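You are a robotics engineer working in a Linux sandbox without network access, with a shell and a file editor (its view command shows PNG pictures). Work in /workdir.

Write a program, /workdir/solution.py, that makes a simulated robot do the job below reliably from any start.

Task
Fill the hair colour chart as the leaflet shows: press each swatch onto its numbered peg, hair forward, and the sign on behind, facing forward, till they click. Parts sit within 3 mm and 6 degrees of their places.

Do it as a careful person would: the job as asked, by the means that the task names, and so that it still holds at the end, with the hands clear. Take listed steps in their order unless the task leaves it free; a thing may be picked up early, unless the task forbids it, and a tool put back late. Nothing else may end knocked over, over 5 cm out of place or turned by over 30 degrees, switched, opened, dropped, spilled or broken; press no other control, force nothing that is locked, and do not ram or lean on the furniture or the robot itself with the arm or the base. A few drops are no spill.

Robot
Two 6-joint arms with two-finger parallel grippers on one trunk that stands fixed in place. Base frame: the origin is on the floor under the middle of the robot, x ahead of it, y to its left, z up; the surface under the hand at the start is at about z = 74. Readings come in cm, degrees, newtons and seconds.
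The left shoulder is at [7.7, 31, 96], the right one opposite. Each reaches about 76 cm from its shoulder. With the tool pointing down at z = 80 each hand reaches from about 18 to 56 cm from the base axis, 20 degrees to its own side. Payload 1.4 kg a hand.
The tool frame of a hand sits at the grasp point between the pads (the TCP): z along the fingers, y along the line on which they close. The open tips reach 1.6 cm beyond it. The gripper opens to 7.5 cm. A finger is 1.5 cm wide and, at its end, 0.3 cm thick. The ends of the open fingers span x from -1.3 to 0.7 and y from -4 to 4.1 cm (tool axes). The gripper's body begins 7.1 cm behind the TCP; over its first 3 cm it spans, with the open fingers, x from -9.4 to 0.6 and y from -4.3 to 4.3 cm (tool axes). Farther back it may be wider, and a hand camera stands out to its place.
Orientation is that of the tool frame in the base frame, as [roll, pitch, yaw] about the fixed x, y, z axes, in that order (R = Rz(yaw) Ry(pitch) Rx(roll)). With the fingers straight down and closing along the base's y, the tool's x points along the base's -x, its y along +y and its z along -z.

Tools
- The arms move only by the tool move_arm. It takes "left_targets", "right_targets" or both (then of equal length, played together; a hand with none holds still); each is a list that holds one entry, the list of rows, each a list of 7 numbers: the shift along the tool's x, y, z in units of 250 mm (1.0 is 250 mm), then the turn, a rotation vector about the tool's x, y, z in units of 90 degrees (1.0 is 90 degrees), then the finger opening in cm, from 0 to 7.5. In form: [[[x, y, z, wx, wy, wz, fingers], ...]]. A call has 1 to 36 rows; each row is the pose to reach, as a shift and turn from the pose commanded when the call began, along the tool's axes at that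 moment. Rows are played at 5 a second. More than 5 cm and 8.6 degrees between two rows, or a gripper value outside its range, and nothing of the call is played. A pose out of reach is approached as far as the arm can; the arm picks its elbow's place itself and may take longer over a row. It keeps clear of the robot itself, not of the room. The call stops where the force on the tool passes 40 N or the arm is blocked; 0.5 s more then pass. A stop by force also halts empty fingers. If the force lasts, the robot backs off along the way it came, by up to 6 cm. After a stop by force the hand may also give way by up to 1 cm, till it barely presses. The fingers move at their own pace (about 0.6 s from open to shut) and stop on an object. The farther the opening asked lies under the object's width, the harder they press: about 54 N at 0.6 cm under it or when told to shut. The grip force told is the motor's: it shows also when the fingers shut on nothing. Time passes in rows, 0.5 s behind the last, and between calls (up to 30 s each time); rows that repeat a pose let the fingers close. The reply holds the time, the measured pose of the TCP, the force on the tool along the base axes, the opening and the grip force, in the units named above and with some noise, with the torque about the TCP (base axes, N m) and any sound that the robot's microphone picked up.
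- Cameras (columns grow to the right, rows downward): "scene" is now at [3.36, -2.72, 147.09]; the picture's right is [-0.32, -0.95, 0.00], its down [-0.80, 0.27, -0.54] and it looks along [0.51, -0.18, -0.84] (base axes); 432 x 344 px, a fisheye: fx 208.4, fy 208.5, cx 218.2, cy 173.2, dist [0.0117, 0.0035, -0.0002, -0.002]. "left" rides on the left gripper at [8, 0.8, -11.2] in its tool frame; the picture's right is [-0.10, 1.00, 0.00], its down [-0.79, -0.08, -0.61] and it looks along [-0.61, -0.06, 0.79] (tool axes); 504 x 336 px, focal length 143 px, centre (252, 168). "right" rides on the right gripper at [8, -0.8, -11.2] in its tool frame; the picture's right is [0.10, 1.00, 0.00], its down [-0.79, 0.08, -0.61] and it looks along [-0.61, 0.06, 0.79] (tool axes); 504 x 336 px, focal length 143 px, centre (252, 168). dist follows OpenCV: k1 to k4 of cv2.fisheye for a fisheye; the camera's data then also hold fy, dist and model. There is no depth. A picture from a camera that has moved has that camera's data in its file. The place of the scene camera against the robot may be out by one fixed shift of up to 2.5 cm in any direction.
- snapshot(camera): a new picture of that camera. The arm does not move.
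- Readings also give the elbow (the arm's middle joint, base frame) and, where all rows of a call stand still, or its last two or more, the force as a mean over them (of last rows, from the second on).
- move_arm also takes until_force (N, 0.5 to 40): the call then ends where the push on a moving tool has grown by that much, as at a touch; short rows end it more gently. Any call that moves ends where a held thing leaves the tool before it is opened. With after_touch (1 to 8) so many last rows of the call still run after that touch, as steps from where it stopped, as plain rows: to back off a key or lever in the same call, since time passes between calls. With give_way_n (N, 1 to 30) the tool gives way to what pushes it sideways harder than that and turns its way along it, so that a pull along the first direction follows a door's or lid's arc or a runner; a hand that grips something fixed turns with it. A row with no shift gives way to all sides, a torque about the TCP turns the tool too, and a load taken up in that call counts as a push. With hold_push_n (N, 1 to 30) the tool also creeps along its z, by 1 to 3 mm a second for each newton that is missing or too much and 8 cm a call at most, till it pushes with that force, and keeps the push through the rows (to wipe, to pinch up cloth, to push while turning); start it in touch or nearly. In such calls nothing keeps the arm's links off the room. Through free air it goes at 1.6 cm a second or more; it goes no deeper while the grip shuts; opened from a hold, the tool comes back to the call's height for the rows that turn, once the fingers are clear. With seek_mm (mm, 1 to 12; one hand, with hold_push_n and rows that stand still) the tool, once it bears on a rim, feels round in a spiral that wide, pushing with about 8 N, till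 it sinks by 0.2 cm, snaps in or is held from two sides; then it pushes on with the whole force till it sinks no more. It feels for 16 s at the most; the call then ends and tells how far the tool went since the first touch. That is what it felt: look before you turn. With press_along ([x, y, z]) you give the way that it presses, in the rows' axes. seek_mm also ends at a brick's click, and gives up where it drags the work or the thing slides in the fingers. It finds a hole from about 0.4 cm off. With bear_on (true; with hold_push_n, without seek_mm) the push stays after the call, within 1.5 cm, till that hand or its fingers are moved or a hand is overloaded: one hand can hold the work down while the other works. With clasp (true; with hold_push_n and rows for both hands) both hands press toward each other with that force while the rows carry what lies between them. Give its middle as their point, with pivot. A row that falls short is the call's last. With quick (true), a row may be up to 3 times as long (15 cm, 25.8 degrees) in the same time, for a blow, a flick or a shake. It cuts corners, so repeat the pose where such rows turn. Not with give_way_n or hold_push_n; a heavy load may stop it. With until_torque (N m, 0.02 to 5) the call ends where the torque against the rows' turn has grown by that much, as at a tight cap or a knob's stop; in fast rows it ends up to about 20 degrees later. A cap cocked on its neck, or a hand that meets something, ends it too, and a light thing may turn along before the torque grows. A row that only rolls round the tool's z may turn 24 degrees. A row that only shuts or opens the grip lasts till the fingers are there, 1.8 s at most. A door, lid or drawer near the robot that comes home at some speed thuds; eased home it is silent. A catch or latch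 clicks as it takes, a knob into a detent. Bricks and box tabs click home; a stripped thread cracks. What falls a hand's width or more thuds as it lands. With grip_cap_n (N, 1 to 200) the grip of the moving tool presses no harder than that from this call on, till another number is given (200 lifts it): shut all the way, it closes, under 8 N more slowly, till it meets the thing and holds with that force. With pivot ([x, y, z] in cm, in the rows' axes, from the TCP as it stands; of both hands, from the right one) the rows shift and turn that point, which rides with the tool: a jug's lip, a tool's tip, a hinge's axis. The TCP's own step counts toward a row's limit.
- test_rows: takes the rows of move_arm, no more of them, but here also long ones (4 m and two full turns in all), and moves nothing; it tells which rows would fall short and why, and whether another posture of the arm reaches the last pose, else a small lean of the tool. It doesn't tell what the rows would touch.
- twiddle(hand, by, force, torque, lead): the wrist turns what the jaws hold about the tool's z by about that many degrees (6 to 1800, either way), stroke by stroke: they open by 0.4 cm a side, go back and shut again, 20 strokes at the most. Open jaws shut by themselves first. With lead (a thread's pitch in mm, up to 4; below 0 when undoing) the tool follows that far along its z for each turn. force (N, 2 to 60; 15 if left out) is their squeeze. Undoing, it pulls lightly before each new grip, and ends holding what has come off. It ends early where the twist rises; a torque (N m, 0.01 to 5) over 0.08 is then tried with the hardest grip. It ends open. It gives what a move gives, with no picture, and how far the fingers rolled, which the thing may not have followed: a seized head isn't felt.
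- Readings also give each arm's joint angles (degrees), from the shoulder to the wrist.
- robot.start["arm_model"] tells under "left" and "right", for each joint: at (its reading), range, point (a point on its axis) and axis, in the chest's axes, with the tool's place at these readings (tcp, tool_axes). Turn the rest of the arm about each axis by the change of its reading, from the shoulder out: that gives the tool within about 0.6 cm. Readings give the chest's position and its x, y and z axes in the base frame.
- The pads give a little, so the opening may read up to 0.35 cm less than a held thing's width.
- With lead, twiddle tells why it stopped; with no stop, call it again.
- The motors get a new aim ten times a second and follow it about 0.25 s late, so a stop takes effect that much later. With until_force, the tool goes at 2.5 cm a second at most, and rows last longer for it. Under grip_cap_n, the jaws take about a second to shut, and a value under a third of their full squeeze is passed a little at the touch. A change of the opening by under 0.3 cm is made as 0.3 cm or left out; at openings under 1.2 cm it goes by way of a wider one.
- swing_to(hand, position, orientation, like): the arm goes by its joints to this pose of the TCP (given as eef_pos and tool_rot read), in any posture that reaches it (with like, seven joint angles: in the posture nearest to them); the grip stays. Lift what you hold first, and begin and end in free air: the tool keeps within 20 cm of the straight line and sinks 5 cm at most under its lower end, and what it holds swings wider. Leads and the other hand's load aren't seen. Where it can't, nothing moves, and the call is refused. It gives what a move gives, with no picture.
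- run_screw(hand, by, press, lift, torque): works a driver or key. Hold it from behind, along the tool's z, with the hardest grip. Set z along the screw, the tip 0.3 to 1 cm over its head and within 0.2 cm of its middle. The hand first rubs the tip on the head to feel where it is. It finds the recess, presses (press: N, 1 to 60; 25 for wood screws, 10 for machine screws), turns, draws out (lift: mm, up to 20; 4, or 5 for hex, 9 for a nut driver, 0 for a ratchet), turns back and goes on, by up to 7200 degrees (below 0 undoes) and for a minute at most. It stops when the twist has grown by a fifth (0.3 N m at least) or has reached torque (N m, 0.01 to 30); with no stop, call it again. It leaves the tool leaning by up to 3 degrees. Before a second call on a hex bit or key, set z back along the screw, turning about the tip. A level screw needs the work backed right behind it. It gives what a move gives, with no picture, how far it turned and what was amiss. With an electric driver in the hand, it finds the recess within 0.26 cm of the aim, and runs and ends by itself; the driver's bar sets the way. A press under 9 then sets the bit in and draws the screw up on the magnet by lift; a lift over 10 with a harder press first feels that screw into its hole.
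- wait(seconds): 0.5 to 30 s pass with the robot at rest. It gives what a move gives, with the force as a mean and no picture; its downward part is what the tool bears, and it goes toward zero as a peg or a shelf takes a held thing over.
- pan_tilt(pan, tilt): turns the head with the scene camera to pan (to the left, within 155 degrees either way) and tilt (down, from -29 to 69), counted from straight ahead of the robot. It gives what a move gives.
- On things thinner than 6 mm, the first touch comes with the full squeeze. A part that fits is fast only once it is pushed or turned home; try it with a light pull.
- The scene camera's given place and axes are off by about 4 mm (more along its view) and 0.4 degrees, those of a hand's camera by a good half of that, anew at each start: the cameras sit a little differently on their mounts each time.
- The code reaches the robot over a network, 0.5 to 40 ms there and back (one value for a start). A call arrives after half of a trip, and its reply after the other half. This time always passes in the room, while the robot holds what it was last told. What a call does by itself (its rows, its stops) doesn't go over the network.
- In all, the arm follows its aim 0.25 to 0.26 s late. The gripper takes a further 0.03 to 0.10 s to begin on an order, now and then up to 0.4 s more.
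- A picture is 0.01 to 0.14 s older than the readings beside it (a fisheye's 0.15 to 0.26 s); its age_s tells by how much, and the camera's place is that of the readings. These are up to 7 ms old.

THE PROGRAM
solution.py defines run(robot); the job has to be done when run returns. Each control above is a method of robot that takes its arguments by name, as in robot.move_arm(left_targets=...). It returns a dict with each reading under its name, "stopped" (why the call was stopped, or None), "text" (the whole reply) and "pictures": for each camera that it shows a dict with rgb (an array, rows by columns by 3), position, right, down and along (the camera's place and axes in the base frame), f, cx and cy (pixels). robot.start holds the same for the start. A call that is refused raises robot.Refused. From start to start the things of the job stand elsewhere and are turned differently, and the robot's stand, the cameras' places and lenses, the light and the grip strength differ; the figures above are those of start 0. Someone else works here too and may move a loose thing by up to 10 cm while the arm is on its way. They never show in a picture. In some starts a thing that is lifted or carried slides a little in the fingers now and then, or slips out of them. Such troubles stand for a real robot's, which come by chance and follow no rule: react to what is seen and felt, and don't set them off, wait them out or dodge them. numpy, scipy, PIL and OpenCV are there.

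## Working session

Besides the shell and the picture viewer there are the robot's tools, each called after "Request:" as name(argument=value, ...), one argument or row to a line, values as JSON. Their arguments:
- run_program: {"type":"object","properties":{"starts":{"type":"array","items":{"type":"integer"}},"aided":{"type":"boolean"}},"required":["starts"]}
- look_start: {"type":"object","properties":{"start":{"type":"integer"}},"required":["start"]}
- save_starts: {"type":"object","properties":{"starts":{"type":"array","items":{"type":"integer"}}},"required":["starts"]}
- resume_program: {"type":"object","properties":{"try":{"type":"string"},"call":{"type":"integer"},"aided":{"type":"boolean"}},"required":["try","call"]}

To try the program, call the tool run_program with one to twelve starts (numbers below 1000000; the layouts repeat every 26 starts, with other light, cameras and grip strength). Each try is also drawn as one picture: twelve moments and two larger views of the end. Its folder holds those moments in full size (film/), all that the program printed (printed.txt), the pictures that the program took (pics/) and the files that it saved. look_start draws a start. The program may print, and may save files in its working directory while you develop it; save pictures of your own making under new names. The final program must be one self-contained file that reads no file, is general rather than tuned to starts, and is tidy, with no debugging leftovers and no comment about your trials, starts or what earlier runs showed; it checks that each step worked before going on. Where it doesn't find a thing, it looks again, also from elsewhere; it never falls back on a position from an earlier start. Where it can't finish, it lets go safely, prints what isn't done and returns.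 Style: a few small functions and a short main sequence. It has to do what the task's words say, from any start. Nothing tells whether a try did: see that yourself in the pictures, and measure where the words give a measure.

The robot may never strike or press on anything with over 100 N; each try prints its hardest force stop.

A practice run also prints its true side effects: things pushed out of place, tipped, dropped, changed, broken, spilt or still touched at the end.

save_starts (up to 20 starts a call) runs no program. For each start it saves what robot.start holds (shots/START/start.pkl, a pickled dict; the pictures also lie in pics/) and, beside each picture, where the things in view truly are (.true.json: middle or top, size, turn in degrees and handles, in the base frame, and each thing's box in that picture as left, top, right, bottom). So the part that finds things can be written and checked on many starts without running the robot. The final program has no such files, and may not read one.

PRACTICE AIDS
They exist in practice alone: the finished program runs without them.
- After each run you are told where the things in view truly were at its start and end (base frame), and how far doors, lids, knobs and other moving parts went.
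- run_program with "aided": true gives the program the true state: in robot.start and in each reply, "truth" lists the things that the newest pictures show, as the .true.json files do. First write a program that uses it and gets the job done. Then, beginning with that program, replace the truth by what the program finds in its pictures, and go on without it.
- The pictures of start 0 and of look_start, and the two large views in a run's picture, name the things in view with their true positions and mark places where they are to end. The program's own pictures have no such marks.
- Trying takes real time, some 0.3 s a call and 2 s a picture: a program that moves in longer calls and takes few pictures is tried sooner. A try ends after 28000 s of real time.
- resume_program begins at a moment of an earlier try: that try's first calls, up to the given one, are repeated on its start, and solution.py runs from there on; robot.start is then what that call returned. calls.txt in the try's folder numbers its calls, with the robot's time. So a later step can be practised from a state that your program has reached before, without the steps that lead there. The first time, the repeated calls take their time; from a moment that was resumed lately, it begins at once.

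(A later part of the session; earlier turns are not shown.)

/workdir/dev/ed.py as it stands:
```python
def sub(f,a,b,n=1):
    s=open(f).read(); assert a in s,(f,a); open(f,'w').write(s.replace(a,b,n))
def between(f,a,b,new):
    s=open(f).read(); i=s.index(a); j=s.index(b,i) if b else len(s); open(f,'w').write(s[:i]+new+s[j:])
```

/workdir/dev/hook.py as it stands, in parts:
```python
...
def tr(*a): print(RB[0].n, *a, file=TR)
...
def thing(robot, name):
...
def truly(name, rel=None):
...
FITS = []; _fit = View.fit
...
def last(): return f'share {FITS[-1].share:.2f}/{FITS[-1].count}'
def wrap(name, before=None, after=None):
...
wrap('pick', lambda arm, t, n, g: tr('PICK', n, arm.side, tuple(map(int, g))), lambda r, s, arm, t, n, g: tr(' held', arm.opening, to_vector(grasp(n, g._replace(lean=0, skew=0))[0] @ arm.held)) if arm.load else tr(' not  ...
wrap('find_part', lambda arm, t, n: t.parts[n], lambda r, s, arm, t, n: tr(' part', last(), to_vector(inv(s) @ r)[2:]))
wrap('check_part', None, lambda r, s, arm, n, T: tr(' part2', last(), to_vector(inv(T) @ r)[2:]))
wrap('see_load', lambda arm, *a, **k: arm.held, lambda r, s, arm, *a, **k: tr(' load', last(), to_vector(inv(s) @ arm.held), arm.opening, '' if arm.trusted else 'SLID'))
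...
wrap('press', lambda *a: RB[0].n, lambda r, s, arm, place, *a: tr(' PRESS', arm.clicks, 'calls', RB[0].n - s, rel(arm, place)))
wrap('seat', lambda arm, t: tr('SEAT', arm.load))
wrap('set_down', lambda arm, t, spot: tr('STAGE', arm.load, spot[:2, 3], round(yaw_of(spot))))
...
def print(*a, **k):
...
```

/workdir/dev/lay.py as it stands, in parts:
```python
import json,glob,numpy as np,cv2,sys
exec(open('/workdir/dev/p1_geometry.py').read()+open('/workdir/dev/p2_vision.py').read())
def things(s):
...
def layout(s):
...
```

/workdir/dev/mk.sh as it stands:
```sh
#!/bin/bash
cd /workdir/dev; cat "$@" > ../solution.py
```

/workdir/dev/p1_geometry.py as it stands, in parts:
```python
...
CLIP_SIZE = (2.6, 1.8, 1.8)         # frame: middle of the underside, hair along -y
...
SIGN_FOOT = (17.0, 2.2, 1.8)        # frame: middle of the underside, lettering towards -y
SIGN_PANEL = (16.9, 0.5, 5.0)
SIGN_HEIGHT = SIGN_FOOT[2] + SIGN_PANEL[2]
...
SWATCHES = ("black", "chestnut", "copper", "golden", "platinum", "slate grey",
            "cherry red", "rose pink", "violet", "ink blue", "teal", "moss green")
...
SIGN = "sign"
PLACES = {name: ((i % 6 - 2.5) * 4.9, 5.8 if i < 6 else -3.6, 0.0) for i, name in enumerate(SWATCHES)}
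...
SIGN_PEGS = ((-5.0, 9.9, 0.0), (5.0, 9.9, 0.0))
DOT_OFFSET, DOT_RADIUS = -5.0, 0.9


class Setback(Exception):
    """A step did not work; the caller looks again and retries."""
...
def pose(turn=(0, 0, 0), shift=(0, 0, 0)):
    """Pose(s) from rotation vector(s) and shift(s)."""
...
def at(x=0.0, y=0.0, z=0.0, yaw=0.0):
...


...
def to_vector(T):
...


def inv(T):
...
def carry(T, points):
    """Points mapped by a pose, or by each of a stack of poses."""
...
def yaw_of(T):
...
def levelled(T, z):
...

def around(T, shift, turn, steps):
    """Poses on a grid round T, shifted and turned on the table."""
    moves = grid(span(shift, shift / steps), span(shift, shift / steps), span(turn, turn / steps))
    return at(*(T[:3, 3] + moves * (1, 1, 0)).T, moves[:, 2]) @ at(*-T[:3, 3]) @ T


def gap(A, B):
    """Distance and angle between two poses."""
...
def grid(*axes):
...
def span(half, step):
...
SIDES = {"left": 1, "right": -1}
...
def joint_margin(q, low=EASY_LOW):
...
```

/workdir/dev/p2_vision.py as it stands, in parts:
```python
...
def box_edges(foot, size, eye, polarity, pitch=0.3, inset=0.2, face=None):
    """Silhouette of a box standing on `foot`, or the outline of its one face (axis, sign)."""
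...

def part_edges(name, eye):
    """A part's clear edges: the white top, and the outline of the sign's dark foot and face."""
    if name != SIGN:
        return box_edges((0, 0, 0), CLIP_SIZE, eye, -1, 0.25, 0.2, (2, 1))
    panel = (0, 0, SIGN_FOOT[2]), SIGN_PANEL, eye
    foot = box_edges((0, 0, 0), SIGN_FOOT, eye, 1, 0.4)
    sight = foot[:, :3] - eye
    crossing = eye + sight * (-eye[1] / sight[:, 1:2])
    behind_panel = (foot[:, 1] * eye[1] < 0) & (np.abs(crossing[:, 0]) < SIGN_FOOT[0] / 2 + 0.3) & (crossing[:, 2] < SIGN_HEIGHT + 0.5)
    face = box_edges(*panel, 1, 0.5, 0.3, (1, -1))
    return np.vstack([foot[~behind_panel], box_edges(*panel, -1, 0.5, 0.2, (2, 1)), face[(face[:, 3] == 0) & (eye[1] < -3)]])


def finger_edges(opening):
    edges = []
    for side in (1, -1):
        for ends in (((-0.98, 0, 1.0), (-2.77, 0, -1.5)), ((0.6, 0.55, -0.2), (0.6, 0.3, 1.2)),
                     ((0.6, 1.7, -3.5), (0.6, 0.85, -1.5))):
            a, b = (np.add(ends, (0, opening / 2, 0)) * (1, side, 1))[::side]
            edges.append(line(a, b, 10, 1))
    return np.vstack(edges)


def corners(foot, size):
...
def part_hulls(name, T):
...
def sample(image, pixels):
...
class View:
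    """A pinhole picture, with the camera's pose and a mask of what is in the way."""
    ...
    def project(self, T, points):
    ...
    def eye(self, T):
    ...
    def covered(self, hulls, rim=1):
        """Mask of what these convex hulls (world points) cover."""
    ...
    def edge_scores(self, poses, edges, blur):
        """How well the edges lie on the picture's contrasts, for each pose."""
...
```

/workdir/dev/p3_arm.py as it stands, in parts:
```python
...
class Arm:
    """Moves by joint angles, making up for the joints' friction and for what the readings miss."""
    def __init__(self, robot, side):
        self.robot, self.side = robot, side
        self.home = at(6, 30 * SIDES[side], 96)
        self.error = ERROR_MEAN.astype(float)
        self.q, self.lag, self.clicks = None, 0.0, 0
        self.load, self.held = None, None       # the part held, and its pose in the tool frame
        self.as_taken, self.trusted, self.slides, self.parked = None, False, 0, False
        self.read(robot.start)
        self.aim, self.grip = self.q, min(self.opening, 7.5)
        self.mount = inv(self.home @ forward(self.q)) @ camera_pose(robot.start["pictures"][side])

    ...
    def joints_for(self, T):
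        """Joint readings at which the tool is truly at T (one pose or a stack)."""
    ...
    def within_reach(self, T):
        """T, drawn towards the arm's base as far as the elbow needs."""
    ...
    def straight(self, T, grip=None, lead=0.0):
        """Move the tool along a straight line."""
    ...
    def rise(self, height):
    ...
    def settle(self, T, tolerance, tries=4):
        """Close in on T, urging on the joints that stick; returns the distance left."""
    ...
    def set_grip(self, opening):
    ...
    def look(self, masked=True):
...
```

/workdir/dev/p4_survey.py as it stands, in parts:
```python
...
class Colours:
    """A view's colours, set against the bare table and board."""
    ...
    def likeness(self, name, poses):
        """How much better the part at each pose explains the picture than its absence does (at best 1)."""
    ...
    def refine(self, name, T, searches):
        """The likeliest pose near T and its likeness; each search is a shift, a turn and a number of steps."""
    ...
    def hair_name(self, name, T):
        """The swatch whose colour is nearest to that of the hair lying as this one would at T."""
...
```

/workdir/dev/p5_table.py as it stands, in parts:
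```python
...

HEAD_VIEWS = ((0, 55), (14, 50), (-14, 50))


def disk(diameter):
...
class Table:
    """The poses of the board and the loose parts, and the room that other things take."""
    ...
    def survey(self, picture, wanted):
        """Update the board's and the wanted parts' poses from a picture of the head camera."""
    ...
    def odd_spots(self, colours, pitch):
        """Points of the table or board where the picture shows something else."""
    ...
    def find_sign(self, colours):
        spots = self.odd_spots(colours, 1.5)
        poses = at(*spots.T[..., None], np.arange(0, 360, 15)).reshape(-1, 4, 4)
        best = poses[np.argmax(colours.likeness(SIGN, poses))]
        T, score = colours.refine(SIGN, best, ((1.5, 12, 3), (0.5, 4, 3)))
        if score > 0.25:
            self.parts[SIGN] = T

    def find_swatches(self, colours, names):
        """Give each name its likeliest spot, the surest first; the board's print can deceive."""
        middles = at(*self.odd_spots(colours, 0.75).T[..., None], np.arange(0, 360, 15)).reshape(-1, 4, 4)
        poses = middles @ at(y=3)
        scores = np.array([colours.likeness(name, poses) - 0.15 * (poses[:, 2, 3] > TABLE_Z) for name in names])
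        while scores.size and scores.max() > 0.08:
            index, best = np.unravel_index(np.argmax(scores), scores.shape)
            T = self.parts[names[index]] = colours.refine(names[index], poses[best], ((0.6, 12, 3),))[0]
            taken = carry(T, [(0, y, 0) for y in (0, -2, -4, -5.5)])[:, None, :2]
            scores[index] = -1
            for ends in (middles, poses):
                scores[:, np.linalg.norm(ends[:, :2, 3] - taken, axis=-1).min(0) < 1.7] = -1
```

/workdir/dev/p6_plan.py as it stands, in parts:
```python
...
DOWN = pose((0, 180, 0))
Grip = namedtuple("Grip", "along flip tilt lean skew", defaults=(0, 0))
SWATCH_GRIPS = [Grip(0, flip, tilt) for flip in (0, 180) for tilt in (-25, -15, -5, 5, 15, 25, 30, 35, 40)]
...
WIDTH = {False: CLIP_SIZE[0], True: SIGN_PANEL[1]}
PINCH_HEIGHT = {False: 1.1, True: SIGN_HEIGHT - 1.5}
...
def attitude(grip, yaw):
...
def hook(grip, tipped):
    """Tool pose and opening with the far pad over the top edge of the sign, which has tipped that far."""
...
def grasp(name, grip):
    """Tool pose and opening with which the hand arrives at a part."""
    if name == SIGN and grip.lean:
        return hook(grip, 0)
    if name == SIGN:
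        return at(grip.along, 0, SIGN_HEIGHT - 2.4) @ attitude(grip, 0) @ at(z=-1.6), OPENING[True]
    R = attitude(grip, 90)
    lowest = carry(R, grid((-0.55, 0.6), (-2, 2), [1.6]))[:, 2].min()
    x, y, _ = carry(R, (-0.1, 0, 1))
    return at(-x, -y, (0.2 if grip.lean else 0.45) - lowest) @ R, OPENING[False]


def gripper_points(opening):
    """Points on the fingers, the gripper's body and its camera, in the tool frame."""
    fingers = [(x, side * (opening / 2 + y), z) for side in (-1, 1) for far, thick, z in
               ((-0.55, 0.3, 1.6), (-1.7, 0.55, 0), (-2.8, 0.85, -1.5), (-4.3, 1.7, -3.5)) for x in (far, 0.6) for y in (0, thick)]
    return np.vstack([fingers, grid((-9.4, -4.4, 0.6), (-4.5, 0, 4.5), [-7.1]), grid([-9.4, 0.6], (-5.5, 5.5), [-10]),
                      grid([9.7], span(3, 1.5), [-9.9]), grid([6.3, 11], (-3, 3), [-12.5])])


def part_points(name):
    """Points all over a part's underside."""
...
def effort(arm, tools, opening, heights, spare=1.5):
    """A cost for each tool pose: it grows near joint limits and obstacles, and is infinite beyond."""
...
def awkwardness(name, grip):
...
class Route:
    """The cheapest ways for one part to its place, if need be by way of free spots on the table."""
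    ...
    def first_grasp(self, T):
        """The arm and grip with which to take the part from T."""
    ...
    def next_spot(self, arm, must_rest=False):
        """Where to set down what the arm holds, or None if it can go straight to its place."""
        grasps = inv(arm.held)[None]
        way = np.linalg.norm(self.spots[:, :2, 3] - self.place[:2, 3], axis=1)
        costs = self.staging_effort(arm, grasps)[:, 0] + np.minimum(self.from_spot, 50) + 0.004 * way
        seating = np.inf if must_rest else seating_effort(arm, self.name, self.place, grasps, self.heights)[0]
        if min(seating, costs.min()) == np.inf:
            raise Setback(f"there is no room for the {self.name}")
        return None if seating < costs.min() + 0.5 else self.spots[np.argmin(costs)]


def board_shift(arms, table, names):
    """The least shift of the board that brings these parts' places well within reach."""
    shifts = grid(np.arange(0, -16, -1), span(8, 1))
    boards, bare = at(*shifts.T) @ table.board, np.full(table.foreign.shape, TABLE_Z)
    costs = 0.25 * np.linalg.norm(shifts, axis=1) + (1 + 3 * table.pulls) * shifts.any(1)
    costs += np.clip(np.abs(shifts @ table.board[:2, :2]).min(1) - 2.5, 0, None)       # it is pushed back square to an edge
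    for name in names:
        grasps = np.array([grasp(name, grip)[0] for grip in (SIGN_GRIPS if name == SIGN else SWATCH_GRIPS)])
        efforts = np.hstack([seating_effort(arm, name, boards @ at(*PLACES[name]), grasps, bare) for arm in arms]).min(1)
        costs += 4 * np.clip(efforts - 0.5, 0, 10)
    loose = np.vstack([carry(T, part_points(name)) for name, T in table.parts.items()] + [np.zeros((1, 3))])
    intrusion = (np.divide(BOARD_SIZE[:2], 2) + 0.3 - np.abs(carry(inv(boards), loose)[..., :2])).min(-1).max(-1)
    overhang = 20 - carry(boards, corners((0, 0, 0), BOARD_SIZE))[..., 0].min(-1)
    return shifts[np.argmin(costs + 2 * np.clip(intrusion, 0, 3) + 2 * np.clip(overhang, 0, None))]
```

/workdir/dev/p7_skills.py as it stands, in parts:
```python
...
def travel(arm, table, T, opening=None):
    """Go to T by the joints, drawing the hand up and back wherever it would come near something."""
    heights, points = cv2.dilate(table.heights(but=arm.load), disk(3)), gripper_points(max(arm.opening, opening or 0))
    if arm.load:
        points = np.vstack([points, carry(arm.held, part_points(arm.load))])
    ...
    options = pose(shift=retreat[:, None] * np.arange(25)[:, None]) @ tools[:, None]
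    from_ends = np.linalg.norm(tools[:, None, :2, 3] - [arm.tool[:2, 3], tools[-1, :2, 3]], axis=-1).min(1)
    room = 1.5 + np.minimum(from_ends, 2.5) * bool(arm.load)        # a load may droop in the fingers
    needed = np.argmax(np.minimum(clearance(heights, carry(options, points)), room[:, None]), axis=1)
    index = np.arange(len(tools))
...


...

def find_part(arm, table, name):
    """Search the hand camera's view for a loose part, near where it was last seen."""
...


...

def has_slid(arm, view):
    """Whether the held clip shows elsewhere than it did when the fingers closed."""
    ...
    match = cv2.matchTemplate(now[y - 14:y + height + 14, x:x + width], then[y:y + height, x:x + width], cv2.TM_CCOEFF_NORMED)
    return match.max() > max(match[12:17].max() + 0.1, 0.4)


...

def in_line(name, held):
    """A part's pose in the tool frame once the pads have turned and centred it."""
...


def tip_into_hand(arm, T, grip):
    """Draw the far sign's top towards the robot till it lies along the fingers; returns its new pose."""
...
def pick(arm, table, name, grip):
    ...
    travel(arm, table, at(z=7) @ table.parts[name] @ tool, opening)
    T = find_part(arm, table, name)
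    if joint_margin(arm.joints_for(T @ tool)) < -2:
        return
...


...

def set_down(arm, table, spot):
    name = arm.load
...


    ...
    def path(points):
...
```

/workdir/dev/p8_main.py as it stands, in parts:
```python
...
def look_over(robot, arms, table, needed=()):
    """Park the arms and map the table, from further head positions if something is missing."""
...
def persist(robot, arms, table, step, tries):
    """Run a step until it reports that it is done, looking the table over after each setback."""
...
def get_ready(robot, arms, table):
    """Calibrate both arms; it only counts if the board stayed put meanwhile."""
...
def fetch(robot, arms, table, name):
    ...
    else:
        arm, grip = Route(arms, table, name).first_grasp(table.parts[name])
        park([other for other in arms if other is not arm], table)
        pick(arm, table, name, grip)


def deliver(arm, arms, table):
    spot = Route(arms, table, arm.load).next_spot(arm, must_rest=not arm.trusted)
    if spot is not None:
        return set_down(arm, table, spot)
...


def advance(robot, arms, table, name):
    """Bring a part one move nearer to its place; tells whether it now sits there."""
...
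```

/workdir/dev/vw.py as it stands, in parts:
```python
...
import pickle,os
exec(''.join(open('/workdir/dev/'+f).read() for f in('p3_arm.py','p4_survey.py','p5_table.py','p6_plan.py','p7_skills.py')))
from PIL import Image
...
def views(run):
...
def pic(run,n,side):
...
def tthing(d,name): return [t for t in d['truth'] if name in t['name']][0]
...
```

```bash
cd /workdir/dev; mkdir -p bak1; cp p[1-8]_*.py hook.py bak1/; cat > /tmp/e.py <<'EOF'
import sys; sys.path.insert(0,'/workdir/dev')
from ed import *
f='p1_geometry.py'
sub(f,'''DOT_OFFSET, DOT_RADIUS = -5.0, 0.9
''','''DOT_OFFSET, DOT_RADIUS = -5.0, 0.9
UPRIGHT, ON_SIDE, UPSIDE_DOWN = range(3)
''')
sub(f,'''def around(T''','''def posture_of(T):
    return UPRIGHT if T[2, 2] > 0.7 else ON_SIDE


def around(T''')
f='p2_vision.py'
between(f,'def part_edges(','def finger_edges','''def part_edges(name, eye, posture=UPRIGHT):
    """A part's clear edges: the clip's white top, or the outlines of the sign's dark foot and its panel."""
    if name != SIGN:
        return box_edges((0, 0, 0), CLIP_SIZE[::-1 if posture == ON_SIDE else 1], eye, -1, 0.25, 0.2, (2, 1))
    panel = (0, 0, SIGN_FOOT[2]), SIGN_PANEL, eye
    foot = box_edges((0, 0, 0), SIGN_FOOT, eye, 1, 0.4)
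    sight = foot[:, :3] - eye
    x, _, z = (eye + sight * (-eye[1] / sight[:, 1:2])).T
    foot = foot[(foot[:, 1] * eye[1] > 0) | (np.abs(x) > SIGN_FOOT[0] / 2 + 0.3) | (z > SIGN_HEIGHT + 0.5)]
    side = np.sign(eye[1])
    face = box_edges(*panel, -side, 0.5, 0.3, (1, side))
    if posture == ON_SIDE:
        return np.vstack([foot, face[face[:, 2] > SIGN_FOOT[2] + 1]])
    return np.vstack([foot, box_edges(*panel, -1, 0.5, 0.2, (2, 1)), face[(face[:, 3] == 0) & (eye[1] < -3)]])


''')
f='p3_arm.py'
sub(f,'''        self.load, self.held = None, None       # the part held, and its pose in the tool frame
''','''        self.load, self.held, self.fallen = None, None, False       # the part held; its pose in the tool frame
''')
f='p5_table.py'
sub(f,'''        poses = at(*spots.T[..., None], np.arange(0, 360, 15)).reshape(-1, 4, 4)
        best = poses[np.argmax(colours.likeness(SIGN, poses))]
        T, score = colours.refine(SIGN, best, ((1.5, 12, 3), (0.5, 4, 3)))
        if score > 0.25:
''','''        poses = at(*spots.T[..., None], np.arange(0, 360, 15)).reshape(-1, 4, 4)
        best = [poses[np.argmax(colours.likeness(SIGN, poses @ posture))] @ posture for posture in SIGN_POSTURES]
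        T, score = max((colours.refine(SIGN, T, ((1.5, 12, 3), (0.5, 4, 3))) for T in best), key=lambda found: found[1])
        if score > 0.25:
''')
sub(f,'''HEAD_VIEWS = ((0, 55), (14, 50), (-14, 50))
''','''HEAD_VIEWS = ((0, 55), (14, 50), (-14, 50))
SIGN_POSTURES = pose([(0, 0, 0), (100, 0, 0), (-100, 0, 0)], [(0, 0, 0), (0, 0, 1.4), (0, 0, 1.4)])
''')
f='p6_plan.py'
sub(f,'''Grip = namedtuple("Grip", "along flip tilt lean skew", defaults=(0, 0))''','''Grip = namedtuple("Grip", "along flip tilt lean skew side", defaults=(0, 0, 0))       # side: of a fallen sign, the upper one''')
sub(f,'''    if name == SIGN and grip.lean:
        return hook(grip, 0)
''','''    if grip.side:
        depth = 0.8 + 0.6 * np.tan(np.radians(abs(grip.lean))) - 0.006 * abs(grip.tilt)
        foot = at(grip.along, grip.side * (SIGN_FOOT[1] / 2 - depth), SIGN_FOOT[2] / 2) @ pose((-90 * grip.side, 0, 0))
        return foot @ attitude(grip, 0) @ at(z=-1.6), SIGN_FOOT[2] + 1.8
    if name == SIGN and grip.lean:
        return hook(grip, 0)
''')
sub(f,'''grid([-9.4, 0.6], (-5.5, 5.5), [-10]),
                      grid([9.7], span(3, 1.5), [-9.9]), grid([6.3, 11], (-3, 3), [-12.5])])''','''grid([-9.4, 0.6], (-5.5, 5.5), [-10]),
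                      grid([9.7], span(3, 1.5), [-9.9]), grid([6.3, 11], (-3, 3), [-12.5]), grid([-4.4], (-4, 4), (-16, -21))])''')
sub(f,'''        return None if seating < costs.min() + 0.5 else self.spots[np.argmin(costs)]

''','''        return None if seating < costs.min() + 0.5 else self.spots[np.argmin(costs)]

    def rolling_pose(self, arm):
        """Tool pose, with the hand almost level, from which a fallen part settles on its next face."""
        tool = inv(arm.held)
        tool = pose((np.copysign(17, -tool[1, 2]), 0, 0) if self.name == SIGN else (0, 73, 0)) @ tool
        tools = self.spots @ at(z=1.5 - carry(tool, (0, 0, 1.6))[2]) @ tool
        costs = effort(arm, tools, arm.opening, cv2.dilate(self.heights, disk(6)), spare=4) + np.minimum(self.from_spot, 50) / 2
        if costs.min() == np.inf:
            raise Setback(f"there is no room to right the {self.name}")
        return tools[np.argmin(costs)]


def fallen_sign_grasp(arms, table):
    """The arm and grip with which to take the fallen sign by its foot."""
    T, heights = table.parts[SIGN], table.heights(but=SIGN)
    side = np.sign(T[2, 1])
    grips = [Grip(along, flip, tilt, -side * lean, 0, side)
             for _, flip, tilt, *_ in SWATCH_GRIPS for along in span(6, 2) for lean in range(0, 41, 10)]
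    tools, openings = zip(*(grasp(SIGN, grip) for grip in grips))
    unease = [awkwardness(SIGN, grip) + abs(grip.along) / 4 for grip in grips]
    costs = np.array([effort(arm, T @ np.array(tools), openings[0], heights) + unease for arm in arms])
    if costs.min() == np.inf:
        raise Setback("the fallen sign is out of reach")
    return arms[costs.argmin() // len(grips)], grips[costs.argmin() % len(grips)]

''')
f='p7_skills.py'
between(f,'    heights, points = cv2.dilate(table.heights(but=arm.load)','    goal =','''    heights = cv2.dilate(table.heights(but=arm.load), disk(3))
    load = np.vstack([carry(arm.held, part_points(arm.load)), *part_hulls(arm.load, arm.held)]) if arm.load else np.zeros((1, 3))
    points = np.vstack([gripper_points(max(arm.opening, opening or 0)), load])
''')
between(f,'    from_ends =','    needed =','''    from_ends = np.linalg.norm((carry(tools, load)[:, None] - carry(np.array([arm.tool, tools[-1]]), load))[..., :2], axis=-1)
    room = 1.5 + np.minimum(from_ends.max(2).min(1), 4.5) * bool(arm.load)      # a load may droop in the fingers
''')
between(f,'def find_part(','def has_slid','''def fit_part(view, name, T, posture, spread):
    """Fit a part's edges; the spread is given along the table's axes."""
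    spread = np.sqrt(np.square(np.reshape(spread, (2, 3))) @ np.square(T[:3, :3])).ravel()
    edges, poses = part_edges(name, view.eye(T), posture), around(T, 2, 8, 8) if name == SIGN else around(T, 1.5, 15, 6)
    return view.fit(T, edges, spread, poses[np.argmax(view.edge_scores(poses, edges, 1.2))])


def shows_socket(view, T):
    """Whether the clip's upper face bears the dark slot instead of a number."""
    points = grid(span(1, 0.1), span(0.6, 0.1), [CLIP_SIZE[2]])
    slot = (np.abs(points[:, :2]) < (0.75, 0.35)).all(1)
    return np.corrcoef(sample(view.grey, view.project(T, points)), slot)[0, 1] < -0.72


def find_part(arm, table, name):
    """Search the hand camera's view for a loose part near where it was last seen; returns its pose and posture."""
    view, T = arm.look(), table.parts[name]
    if name != SIGN:
        near = copy.copy(view)
        near.hidden = view.hidden | 1 - view.covered([carry(T, corners((0, 0, 0), (22, 22, 0)))], 15)
        colours = Colours(near, table.board)
        T, score = colours.refine(name, T, ((3, 30, 6), (0.5, 6, 3)))
        if score < 0.1 or colours.hair_name(name, T) != name:
            raise Setback(f"the {name} is not where it was")
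    fits = {posture: fit_part(view, name, T, posture, (0.5, 0.5, 10, 1, 1, 0.15))
            for posture in ([posture_of(T)] if name == SIGN else [UPRIGHT, ON_SIDE])}
    posture = max(fits, key=lambda posture: fits[posture].share - 0.1 * posture)
    fit = fits[posture]
    if fit.share < 0.65:
        raise Setback(f"the {name} is not lying as expected")
    table.parts[name] = fit.pose if name == SIGN else levelled(fit.pose, T[2, 3])
    return fit.pose, UPSIDE_DOWN if name != SIGN and posture == UPRIGHT and shows_socket(view, fit.pose) else posture


def check_part(arm, name, T, posture):
    """A closer look at a part just found; in the hand's shadow the earlier pose may be the better one."""
    view = arm.look()
    spread = np.sqrt(np.square([(0.3, 0.3, 2), (0.2, 0.2, 0.1)]) @ np.square(T[:3, :3])).ravel()
    fit = view.fit(T, part_edges(name, view.eye(T), posture), spread)
    if fit.share < 0.45:
        raise Setback(f"the {name} has been moved")
    return fit.pose if fit.share > 0.8 else T


def holds(arm):
    return 1.4 < arm.opening < 2.9 if arm.fallen else abs(arm.opening - WIDTH[arm.load == SIGN]) < 0.35


''')
sub(f,'return match.max() > max(match[12:17].max() + 0.1, 0.4)','return max(match.max(), 0.35) > match[12:17].max() + 0.1')
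between(f,'def in_line(','    sine =','''def in_line(held):
    """A part's pose in the tool frame once the pads have turned and centred it."""
    across = np.argmax(np.abs(held[1, :3]))
    axis = held[:3, across]
    turn, centre = np.cross(axis, (0, np.sign(axis[1]), 0)), carry(held, (0, 0, PINCH_HEIGHT[across == 1]))
''')
between(f,'    T = find_part(arm, table, name)\n','def set_down','''    T, posture = find_part(arm, table, name)
    if joint_margin(arm.joints_for(T @ tool)) < -2:
        return
    if name != SIGN:        # a fallen clip is taken by its top, so that it comes off the fingers when rolled
        tool = at(z={UPRIGHT: 0, ON_SIDE: 1.35, UPSIDE_DOWN: 0.55}[posture]) @ tool
    arm.straight(arm.within_reach(at(z=3.5) @ T @ tool))
    T = check_part(arm, name, T, posture)
    arm.settle(arm.within_reach(at(z=2.8 if name == SIGN else 1.7) @ T @ tool), 0.25)
    if arm.settle(T @ tool, 0.25) > 0.55:
        raise Setback(f"the fingers do not get to the {name}")
    hooked = name == SIGN and posture == UPRIGHT and grip.lean != 0
    if hooked:
        T = tip_into_hand(arm, T, grip)
    arm.set_grip(0)
    arm.load, arm.held, arm.clicks, arm.trusted = name, in_line(inv(arm.tool) @ T), 0, not hooked
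    arm.fallen = posture != UPRIGHT or abs(arm.opening - CLIP_SIZE[2]) < 0.2
    if not holds(arm):
        raise Setback(f"the fingers missed the {name}")
    arm.as_taken = arm.look()
    arm.rise(3.5)


def let_go(arm):
    is_sign, arm.load = arm.load == SIGN, None
    arm.set_grip(WIDTH[is_sign] + 1.0)
    arm.rise(4.5 if is_sign else 3.5)


def roll_over(arm, table, tool):
    """Lay a fallen part down with the hand almost level, and draw the lower finger out from under it."""
    travel(arm, table, at(z=3.5) @ tool)
    arm.settle(at(z=1) @ tool, 0.3, 2)
    arm.straight(tool)
    arm.load, table.stale = None, True
    arm.set_grip(arm.opening + 1.0)
    back = at(*-4 * tool[:2, 2]) @ tool
    arm.straight(back)
    arm.straight(at(z=7) @ back)


''')
f='p8_main.py'
sub(f,'''        arm, grip = Route(arms, table, name).first_grasp(table.parts[name])
''','''        T = table.parts[name]
        arm, grip = Route(arms, table, name).first_grasp(T) if posture_of(T) == UPRIGHT else fallen_sign_grasp(arms, table)
''')
sub(f,'''    spot = Route(arms, table, arm.load).next_spot(arm, must_rest=not arm.trusted)
''','''    route = Route(arms, table, arm.load)
    if arm.fallen:
        return roll_over(arm, table, route.rolling_pose(arm))
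    spot = route.next_spot(arm, must_rest=not arm.trusted)
''')
f='hook.py'
sub(f,"tr(' part', last(), to_vector(inv(s) @ r)[2:])","tr(' part', [f'{x.share:.2f}/{x.count}' for x in FITS[-2:]], to_vector(inv(s) @ r[0])[2:], 'POSTURE%d' % r[1] if r[1] else '', truly(n) if r[1] else '')")
sub(f,"lambda r, s, arm, n, T: tr(' part2'","lambda r, s, arm, n, T, p: tr(' part2'")
sub(f,"wrap('seat',","wrap('roll_over', lambda arm, t, T: tr('ROLL', arm.load, T[:3, 3], arm.joints_for(T).round()))\nwrap('seat',")
sub(f,"'off',\n","'tilted', [(x['name'][:6], x['centre'], x['tilt']) for x in robot.truth or [] if x.get('tilt', 0) > 4], 'off',\n")
EOF
python3 /tmp/e.py; cat > t13.py <<'EOF'
from vw import *
import time
class R: start=pickle.load(open('../shots/33/start.pkl','rb'))
arms=[Arm(R,s) for s in SIDES]
for s in (33,59):
    tb=Table(); t=time.time(); tb.survey(pickle.load(open(f'../shots/{s}/start.pkl','rb'))['pictures']['scene'],list(PLACES)); T=tb.parts[SIGN]; print(time.time()-t,carry(T,(0,0,3.4)),yaw_of(T),T[2,:3])
tb.parts={SIGN:T}; tb.filled=list(SWATCHES)
arm,g=fallen_sign_grasp(arms,tb); print(arm.side,g); tool=T@grasp(SIGN,g)[0]; print(tool,arm.joints_for(tool))
arm.held=in_line(inv(tool)@T); arm.opening=1.8; arm.load=SIGN; X=Route(arms,tb,SIGN).rolling_pose(arm); print(X,arm.joints_for(X),X@arm.held)
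arm.held=inv(at(z=.55)@grasp('teal',Grip(0,0,15))[0]); arm.opening=2.5; X=Route(arms,tb,'teal').rolling_pose(arm); print(X,arm.joints_for(X),X@arm.held)
for s in range(26):
    tb=Table(); tb.survey(pickle.load(open(f'../shots/{s}/start.pkl','rb'))['pictures']['scene'],[SIGN]); L=layout(s)
    print(s,np.round(gap(tb.parts[SIGN],L[SIGN]),1) if SIGN in tb.parts else None,end='; ')
EOF
python3 t13.py
```

```text
2.7976205348968506 [ 71.73 -18.51  74.81] 59.99999999999999 [ 0.    0.98 -0.17]
2.632446527481079 [ 73.57 -18.51  74.81] 59.99999999999999 [ 0.    0.98 -0.17]
right Grip(along=np.int64(-2), flip=0, tilt=40, lean=np.float64(-30.0), skew=0, side=np.float64(1.0))
[[ -0.19  -0.81   0.55  69.59]
 [ -0.77   0.47   0.43 -19.71]
 [ -0.6   -0.34  -0.72  76.59]
 [  0.     0.     0.     1.  ]] [  6.82  70.04  50.11  18.92 -20.95 -52.92]
[[ 0.97 -0.15 -0.19 35.07]
 [ 0.15 -0.25  0.96 30.53]
 [-0.19 -0.96 -0.22 75.86]
 [ 0.    0.    0.    1.  ]] [ 57.55  77.85  71.77 -43.28 -42.34 -90.97] [[-0.87 -0.48  0.15 33.  ]
 [ 0.5  -0.83  0.25 33.  ]
 [-0.    0.29  0.96 74.37]
 [ 0.    0.    0.    1.  ]]
[[ -0.97   0.     0.26  35.64]
 [  0.25   0.29   0.92 -32.58]
 [ -0.08   0.96  -0.28  75.95]
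 [  0.     0.     0.     1.  ]] [-32.74  64.81  93.41  65.98 -66.48 -51.95] [[ -0.     1.    -0.    36.  ]
 [ -0.29  -0.    -0.96 -30.  ]
 [ -0.96  -0.     0.29  75.16]
 [  0.     0.     0.     1.  ]]
0 [  2.3 100.1]; 1 [  1.6 100. ]; 2 [0.7 1.7]; 3 [0.2 2. ]; 4 [1.3 2.3]; 5 [22.  75.7]; 6 [1.3 2.3]; 7 [ 20.6 125.3]; 8 [0.9 2. ]; 9 [0.8 1.7]; 10 [  2. 100.]; 11 [1.3 1. ]; 12 [1.5 2.3]; 13 [14.  98.3]; 14 [ 39.9 178.9]; 15 [1.3 0.3]; 16 [1. 1.]; 17 [  2.2 100. ]; 18 [1.2 1.3]; 19 [1.3 1. ]; 20 [  1.8 100. ]; 21 [1.5 4. ]; 22 [0.8 2.7]; 23 [  2.  100.2]; 24 [1.  0.3]; 25 [1.4 2.7]; 
```

```bash
cd /workdir/dev; cat > t14.py <<'EOF'
from vw import *
import glob
def fs(self,colours):
    spots = self.odd_spots(colours, 1.5)
    poses = at(*spots.T[..., None], np.arange(0, 360, 15)).reshape(-1, 4, 4)
    best = [poses[np.argmax(colours.likeness(SIGN, poses @ posture))] @ posture for posture in SIGN_POSTURES]
    R=[colours.refine(SIGN, T, ((1.5, 12, 3), (0.5, 4, 3))) for T in best]
    print([f'{s:.2f} {T[:2,3].round(1)} {yaw_of(T):.0f}' for T,s in R])
Table.find_sign=fs
for r in sorted(glob.glob('/workdir/runs/023_*')+glob.glob('/workdir/runs/020_*')):
    run=r.split('/')[-1]; k=sorted(int(os.path.basename(f).split('_')[0]) for f in glob.glob(r+'/pics/*scene.png'))[1]
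    print(run,end=' '); Table().survey(pic(run,k,'scene'),[SIGN])
for s in (33,59): Table().survey(pickle.load(open(f'../shots/{s}/start.pkl','rb'))['pictures']['scene'],[SIGN])
EOF
python3 t14.py
```

```text
020_start0 ['0.58 [ 74.2 -34. ] -100', '0.30 [ 72.7 -33.5] 80', '0.56 [ 72.8 -33.8] -97']
020_start1 ['0.59 [ 67.3 -32.7] -105', '0.28 [ 66.  -31.7] 72', '0.59 [ 66.5 -32.3] -108']
020_start2 ['0.57 [ 79.7 -21.7] -74', '0.24 [ 78.3 -21.8] 102', '0.50 [ 78.3 -21.3] -74']
020_start3 ['0.59 [ 72.  -20.3] -105', '0.30 [ 70.3 -19.8] 72', '0.60 [ 71.  -20.2] -109']
020_start6 ['0.51 [ 72.5 -20.3] -61', '0.15 [ 71.5 -20.8] 120', '0.33 [ 70.7 -21.2] -60']
020_start8 ['0.57 [ 68.3 -25. ] -94', '0.27 [ 66.8 -24.8] 86', '0.59 [ 67.2 -25. ] -93']
023_start10 ['0.59 [ 65. -16.] -90', '0.27 [ 63.3 -15.7] 89', '0.62 [ 63.7 -16.2] -90']
023_start11 ['0.54 [ 76.5 -23. ] -68', '0.20 [ 75.3 -23.7] 112', '0.49 [ 75.3 -23.8] -68']
023_start12 ['0.56 [ 68.  -16.7] -82', '0.24 [ 66.8 -16.8] 97', '0.58 [ 66.7 -17.2] -81']
023_start14 ['0.59 [ 65.7 -28.7] -87', '0.27 [ 64.  -28.8] 91', '0.58 [ 64.2 -29.2] -87']
023_start15 ['0.54 [ 74.5 -22. ] -70', '0.20 [ 73.2 -22.3] 110', '0.53 [ 73.2 -22.5] -68']
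023_start16 ['0.56 [ 71.  -21.8] -82', '0.26 [ 69.8 -21.7] 94', '0.57 [ 70.  -22.3] -82']
023_start17 ['0.58 [ 67.7 -27.8] -109', '0.28 [ 66.3 -27. ] 70', '0.58 [ 67.5 -27.5] -116']
023_start9 ['0.56 [ 66.7 -32. ] -79', '0.22 [ 65.2 -32.2] 98', '0.51 [ 65.5 -34.5] -79']
['0.37 [ 68.8 -17.5] 60', '0.44 [ 68.8 -16.8] 60', '0.38 [ 67.8 -16.5] -119']
['0.32 [ 70.5 -17.8] 59', '0.44 [ 70.7 -16.8] 60', '0.21 [ 69.3 -17. ] -120']
```

```bash
cd /workdir/dev; cat > /tmp/e.py <<'EOF'
import sys; sys.path.insert(0,'/workdir/dev')
from ed import *
f='p5_table.py'
between(f,'        best = [poses[np.argmax(colours.likeness(SIGN, poses @','\n    def find_swatches','''        best = [poses[np.argmax(colours.likeness(SIGN, poses @ posture))] @ posture for posture in SIGN_POSTURES]
        found = [colours.refine(SIGN, T, ((1.5, 12, 3), (0.5, 4, 3))) for T in best]
        T, score = max(found, key=lambda option: option[1] - 0.1 * posture_of(option[0]))       # from here, lying may look like standing
        if score > 0.25:
            self.parts[SIGN] = T
''')
f='p7_skills.py'
between(f,'def fit_part(','def shows_socket','''def along_table(T, spread):
    """A fit's spread, given along the table's axes, in the frame T."""
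    return np.sqrt(np.square(np.reshape(spread, (2, 3))) @ np.square(T[:3, :3])).ravel()


def fit_part(view, name, T, posture):
    edges, poses = part_edges(name, view.eye(T), posture), around(T, 2.5, 8, 8) if name == SIGN else around(T, 1.5, 15, 6)
    start = poses[np.argmax(view.edge_scores(poses, edges, 1.2))]
    return view.fit(T, edges, along_table(T, (0.5, 0.5, 10, 1, 1, 0.15)), start)


''')
between(f,'def find_part(','def holds','''def find_by_colour(view, table, name):
    T, near = table.parts[name], copy.copy(view)
    near.hidden = view.hidden | 1 - view.covered([carry(T, corners((0, 0, 0), (22, 22, 0)))], 15)
    colours = Colours(near, table.board)
    T, score = colours.refine(name, T, ((3, 30, 6), (0.5, 6, 3)))
    if score < 0.1 or colours.hair_name(name, T) != name:
        raise Setback(f"the {name} is not where it was")
    return T


def find_part(view, table, name):
    """Search the hand camera's view for a loose part near where it was last seen; returns its pose and posture."""
    if name == SIGN:
        T = table.parts[name]
        guesses = [(T, posture_of(T)) for T in levelled(T, T[2, 3] - 1.4 * posture_of(T)) @ SIGN_POSTURES]
    else:
        guesses = itertools.product([find_by_colour(view, table, name)], (UPRIGHT, ON_SIDE))
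    fits = [(fit_part(view, name, T, posture), posture) for T, posture in guesses]
    fit, posture = max(fits, key=lambda option: option[0].share - 0.1 * option[1])
    if fit.share < 0.65:
        raise Setback(f"the {name} is not lying as expected")
    table.parts[name] = fit.pose
    return fit.pose, UPSIDE_DOWN if name != SIGN and posture == UPRIGHT and shows_socket(view, fit.pose) else posture


def check_part(view, name, T, posture):
    """A closer look at a part just found; in the hand's shadow the earlier pose may be the better one."""
    fit = view.fit(T, part_edges(name, view.eye(T), posture), along_table(T, (0.3, 0.3, 2, 0.2, 0.2, 0.1)))
    if fit.share < 0.45:
        raise Setback(f"the {name} has been moved")
    return fit.pose if fit.share > 0.8 else T


''')
sub(f,'''    T, posture = find_part(arm, table, name)
    if joint_margin(arm.joints_for(T @ tool)) < -2:''','''    T, posture = find_part(arm.look(), table, name)
    if round(T[2, 1]) != grip.side or joint_margin(arm.joints_for(T @ tool)) < -2:''')
sub(f,'check_part(arm, name, T, posture)\n    arm.settle','check_part(arm.look(), name, T, posture)\n    arm.settle')
f='hook.py'
sub(f,"for x in FITS[-2:]]","for x in FITS[-3 if n == SIGN else -2:]]")
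EOF
python3 /tmp/e.py; cat > t15.py <<'EOF'
from vw import *
import glob,collections
F=[]; _f=View.fit
def fit(s,*a,**k): r=_f(s,*a,**k); F.append(r); return r
View.fit=fit
S=[]
for f in sorted(glob.glob('/workdir/runs/02[03]_*/views.pkl')):
    run=f.split('/')[3]
    for d in views(run):
        if d['by']=='find_part':
            tb=Table(); tb.board=d['board']; tb.parts=dict(d['parts']); n=d['name']
            if n!=SIGN and d['n']%3: continue
            try: T,p=find_part(load(d),tb,n)
            except Setback as e: print(run,d['n'],e); continue
            if n==SIGN: print(run[4:],[f'{x.share:.2f}' for x in F[-3:]],p,end=' | ')
            else:
                S.append((F[-2].share,F[-1].share))
                if p: print(run,d['n'],n,p,S[-1],tthing(d,n)['tilt'])
S=np.array(S); print(len(S),np.percentile(S[:,0],[0,5,50]),np.percentile(S[:,1],[50,95,100]),np.sort(S[:,1]-S[:,0])[-5:])
EOF
python3 t15.py
```

```text
start0 ['1.00', '0.26', '0.49'] 0 | start0 ['0.95', '0.65', '0.56'] 0 | start1 ['1.00', '0.35', '0.41'] 0 | start1 ['0.99', '0.57', '0.55'] 0 | start2 ['0.98', '0.24', '0.60'] 0 | start2 ['1.00', '0.23', '0.61'] 0 | start2 ['0.96', '0.46', '0.54'] 0 | start3 ['0.99', '0.45', '0.40'] 0 | start3 ['0.81', '0.57', '0.60'] 0 | start3 ['0.97', '0.72', '0.57'] 0 | start6 ['0.98', '0.35', '0.34'] 0 | start6 ['0.98', '0.57', '0.53'] 0 | start8 ['0.96', '0.49', '0.49'] 0 | start8 ['0.89', '0.55', '0.53'] 0 | start10 ['1.00', '0.37', '0.42'] 0 | start10 ['0.94', '0.53', '0.57'] 0 | start11 ['0.97', '0.29', '0.42'] 0 | start11 ['0.89', '0.70', '0.50'] 0 | start12 ['0.99', '0.33', '0.45'] 0 | start12 ['0.93', '0.50', '0.52'] 0 | start14 ['1.00', '0.32', '0.50'] 0 | start14 ['0.99', '0.77', '0.55'] 0 | start15 ['0.98', '0.29', '0.55'] 0 | start15 ['0.99', '0.50',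 '0.59'] 0 | start16 ['0.99', '0.36', '0.48'] 0 | start16 ['0.87', '0.76', '0.49'] 0 | start17 ['1.00', '0.41', '0.45'] 0 | start17 ['0.89', '0.49', '0.53'] 0 | 023_start9 564 rose pink 2 (np.float64(0.9666666666666667), np.float64(0.5416666666666666)) 170
023_start9 618 rose pink 2 (np.float64(1.0), np.float64(0.3333333333333333)) 170
88 [0.93 1.   1.  ] [0.88 1.   1.  ] [0. 0. 0. 0. 0.]
```

```bash
cd /workdir/dev; cat > ex9.py <<'EOF'
def run(robot):
    arms, table = [Arm(robot, side) for side in SIDES], Table()
    persist(robot, arms, table, lambda: get_ready(robot, arms, table), 4)
    if robot.start['truth'] and thing(robot, 'sign')['tilt'] > 50:
        for name in ('chestnut', 'ink blue', SIGN):
            persist(robot, arms, table, lambda: advance(robot, arms, table, name), 10)
    else:
        for name in SWATCHES[:3]:
            SAB.add(name)
            persist(robot, arms, table, lambda: advance(robot, arms, table, name), 16)
    look_over(robot, arms, table)
SAB = set(); _deliver = deliver
def deliver(arm, arms, table):
    if arm.load in SAB: SAB.discard(arm.load); arm.fallen = True
    _deliver(arm, arms, table)
EOF
./mk.sh p[1-8]_*.py ex9.py hook.py
```

```text
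(no output)
```

Request:
run_program(
  starts=[33,4],
  aided=true,
)

```text
start 33: the program ran to its end; ended at 535 s after 313 calls; force stops 0; side effects: none; picture: runs/025_start33/film.png
truly, at the start (base frame, cm): colour chart board middle [44.9, -0.1, 75.1], turned 94.0 degrees; rose pink hair swatch middle [45.6, 22.5, 74.9], turned -79.0 degrees; copper hair swatch middle [40.7, 28.0, 74.9], turned -96.0 degrees; teal hair swatch middle [43.7, 33.6, 74.9], turned -80.0 degrees; platinum hair swatch middle [60.4, 21.0, 74.9], turned -106.0 degrees; cherry red hair swatch middle [61.0, 28.0, 74.9], turned -94.0 degrees; black hair swatch middle [62.0, 39.0, 74.9], turned -102.0 degrees; moss green hair swatch middle [47.4, -20.9, 74.9], turned -65.0 degrees; golden hair swatch middle [39.7, -28.1, 74.9], turned -101.0 degrees; violet hair swatch middle [36.7, -36.6, 74.9], turned -86.0 degrees; chestnut hair swatch middle [58.4, -22.2, 74.9], turned -102.0 degrees; ink blue hair swatch middle [59.1, -28.4, 74.9], turned -98.0 degrees; slate grey hair swatch middle [48.5, -37.1, 74.9], turned -127.0 degrees; hair colour sign middle [72.2, -18.0, 74.8], turned 60.0 degrees
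truly, at the end (base frame, cm): colour chart board middle [44.9, -0.1, 75.1], turned 94.0 degrees; rose pink hair swatch middle [46.1, 22.9, 74.9], turned -84.0 degrees; copper hair swatch middle [43.1, 29.5, 74.9], turned -111.0 degrees; teal hair swatch middle [43.7, 33.6, 74.9], turned -80.0 degrees; platinum hair swatch middle [60.4, 21.0, 74.9], turned -106.0 degrees; cherry red hair swatch middle [61.0, 28.0, 74.9], turned -94.0 degrees; black hair swatch middle [62.0, 39.0, 74.9], turned -102.0 degrees; moss green hair swatch middle [47.4, -20.9, 74.9], turned -65.0 degrees; golden hair swatch middle [39.7, -28.1, 74.9], turned -101.0 degrees; violet hair swatch middle [36.7, -36.6, 74.9], turned -86.0 degrees; chestnut hair swatch middle [42.4, -7.6, 76.3], turned 95.0 degrees; ink blue hair swatch middle [51.1, 2.9, 76.3], turned 95.0 degrees; slate grey hair swatch middle [48.5, -37.1, 74.9], turned -127.0 degrees; hair colour sign middle [30.2, 38.5, 74.8], turned -146.0 degrees

start 4: the program ran to its end; ended at 639 s after 405 calls; force stops 0; side effects: none; picture: runs/025_start4/film.png
truly, at the start (base frame, cm): colour chart board middle [38.7, -0.3, 75.1], turned 83.0 degrees; rose pink hair swatch middle [43.0, 21.4, 74.9], turned -89.0 degrees; copper hair swatch middle [39.6, 27.1, 74.9], turned -87.0 degrees; teal hair swatch middle [39.9, 37.4, 74.9], turned -90.0 degrees; platinum hair swatch middle [57.5, 21.0, 74.9], turned -108.0 degrees; cherry red hair swatch middle [53.6, 29.9, 74.9], turned -91.0 degrees; black hair swatch middle [61.7, 36.1, 74.9], turned -74.0 degrees; moss green hair swatch middle [46.0, -20.5, 74.9], turned -86.0 degrees; golden hair swatch middle [43.7, -29.5, 74.9], turned -99.0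 degrees; violet hair swatch middle [39.1, -36.0, 74.9], turned -82.0 degrees; chestnut hair swatch middle [57.3, -8.2, 74.9], turned -86.0 degrees; ink blue hair swatch middle [57.9, -19.8, 74.9], turned -60.0 degrees; slate grey hair swatch middle [58.7, -27.3, 74.9], turned -90.0 degrees; hair colour sign middle [66.5, -27.6, 77.4], turned -91.0 degrees
truly, at the end (base frame, cm): colour chart board middle [38.7, -0.3, 75.1], turned 83.0 degrees; rose pink hair swatch middle [43.0, 21.4, 74.9], turned -89.0 degrees; copper hair swatch middle [50.7, 43.8, 74.5], turned -30.0 degrees; teal hair swatch middle [40.0, 37.7, 74.9], turned -90.0 degrees; platinum hair swatch middle [57.5, 21.0, 74.9], turned -108.0 degrees; cherry red hair swatch middle [53.6, 29.9, 74.9], turned -91.0 degrees; black hair swatch middle [34.3, -12.1, 76.3], turned 83.0 degrees; moss green hair swatch middle [46.0, -20.5, 74.9], turned -86.0 degrees; golden hair swatch middle [43.7, -29.5, 74.9], turned -99.0 degrees; violet hair swatch middle [39.1, -36.0, 74.9], turned -82.0 degrees; chestnut hair swatch middle [34.9, -7.1, 76.3], turned 84.0 degrees; ink blue hair swatch middle [57.9, -19.8, 74.9], turned -60.0 degrees; slate grey hair swatch middle [58.7, -27.3, 74.9], turned -90.0 degrees; hair colour sign middle [66.5, -27.6, 77.4], turned -91.0 degrees
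```

```bash
cd /workdir/runs; for s in 33 4; do echo == $s; grep -E "PICK|ROLL|part |survey|!!|held|STAGE|PRESS" 024_start$s/trace.txt | cut -c1-180; done
```

```text
== 33
== 4grep: 024_start33/trace.txt: No such file or directory
grep: 024_start4/trace.txt: No such file or directory
```

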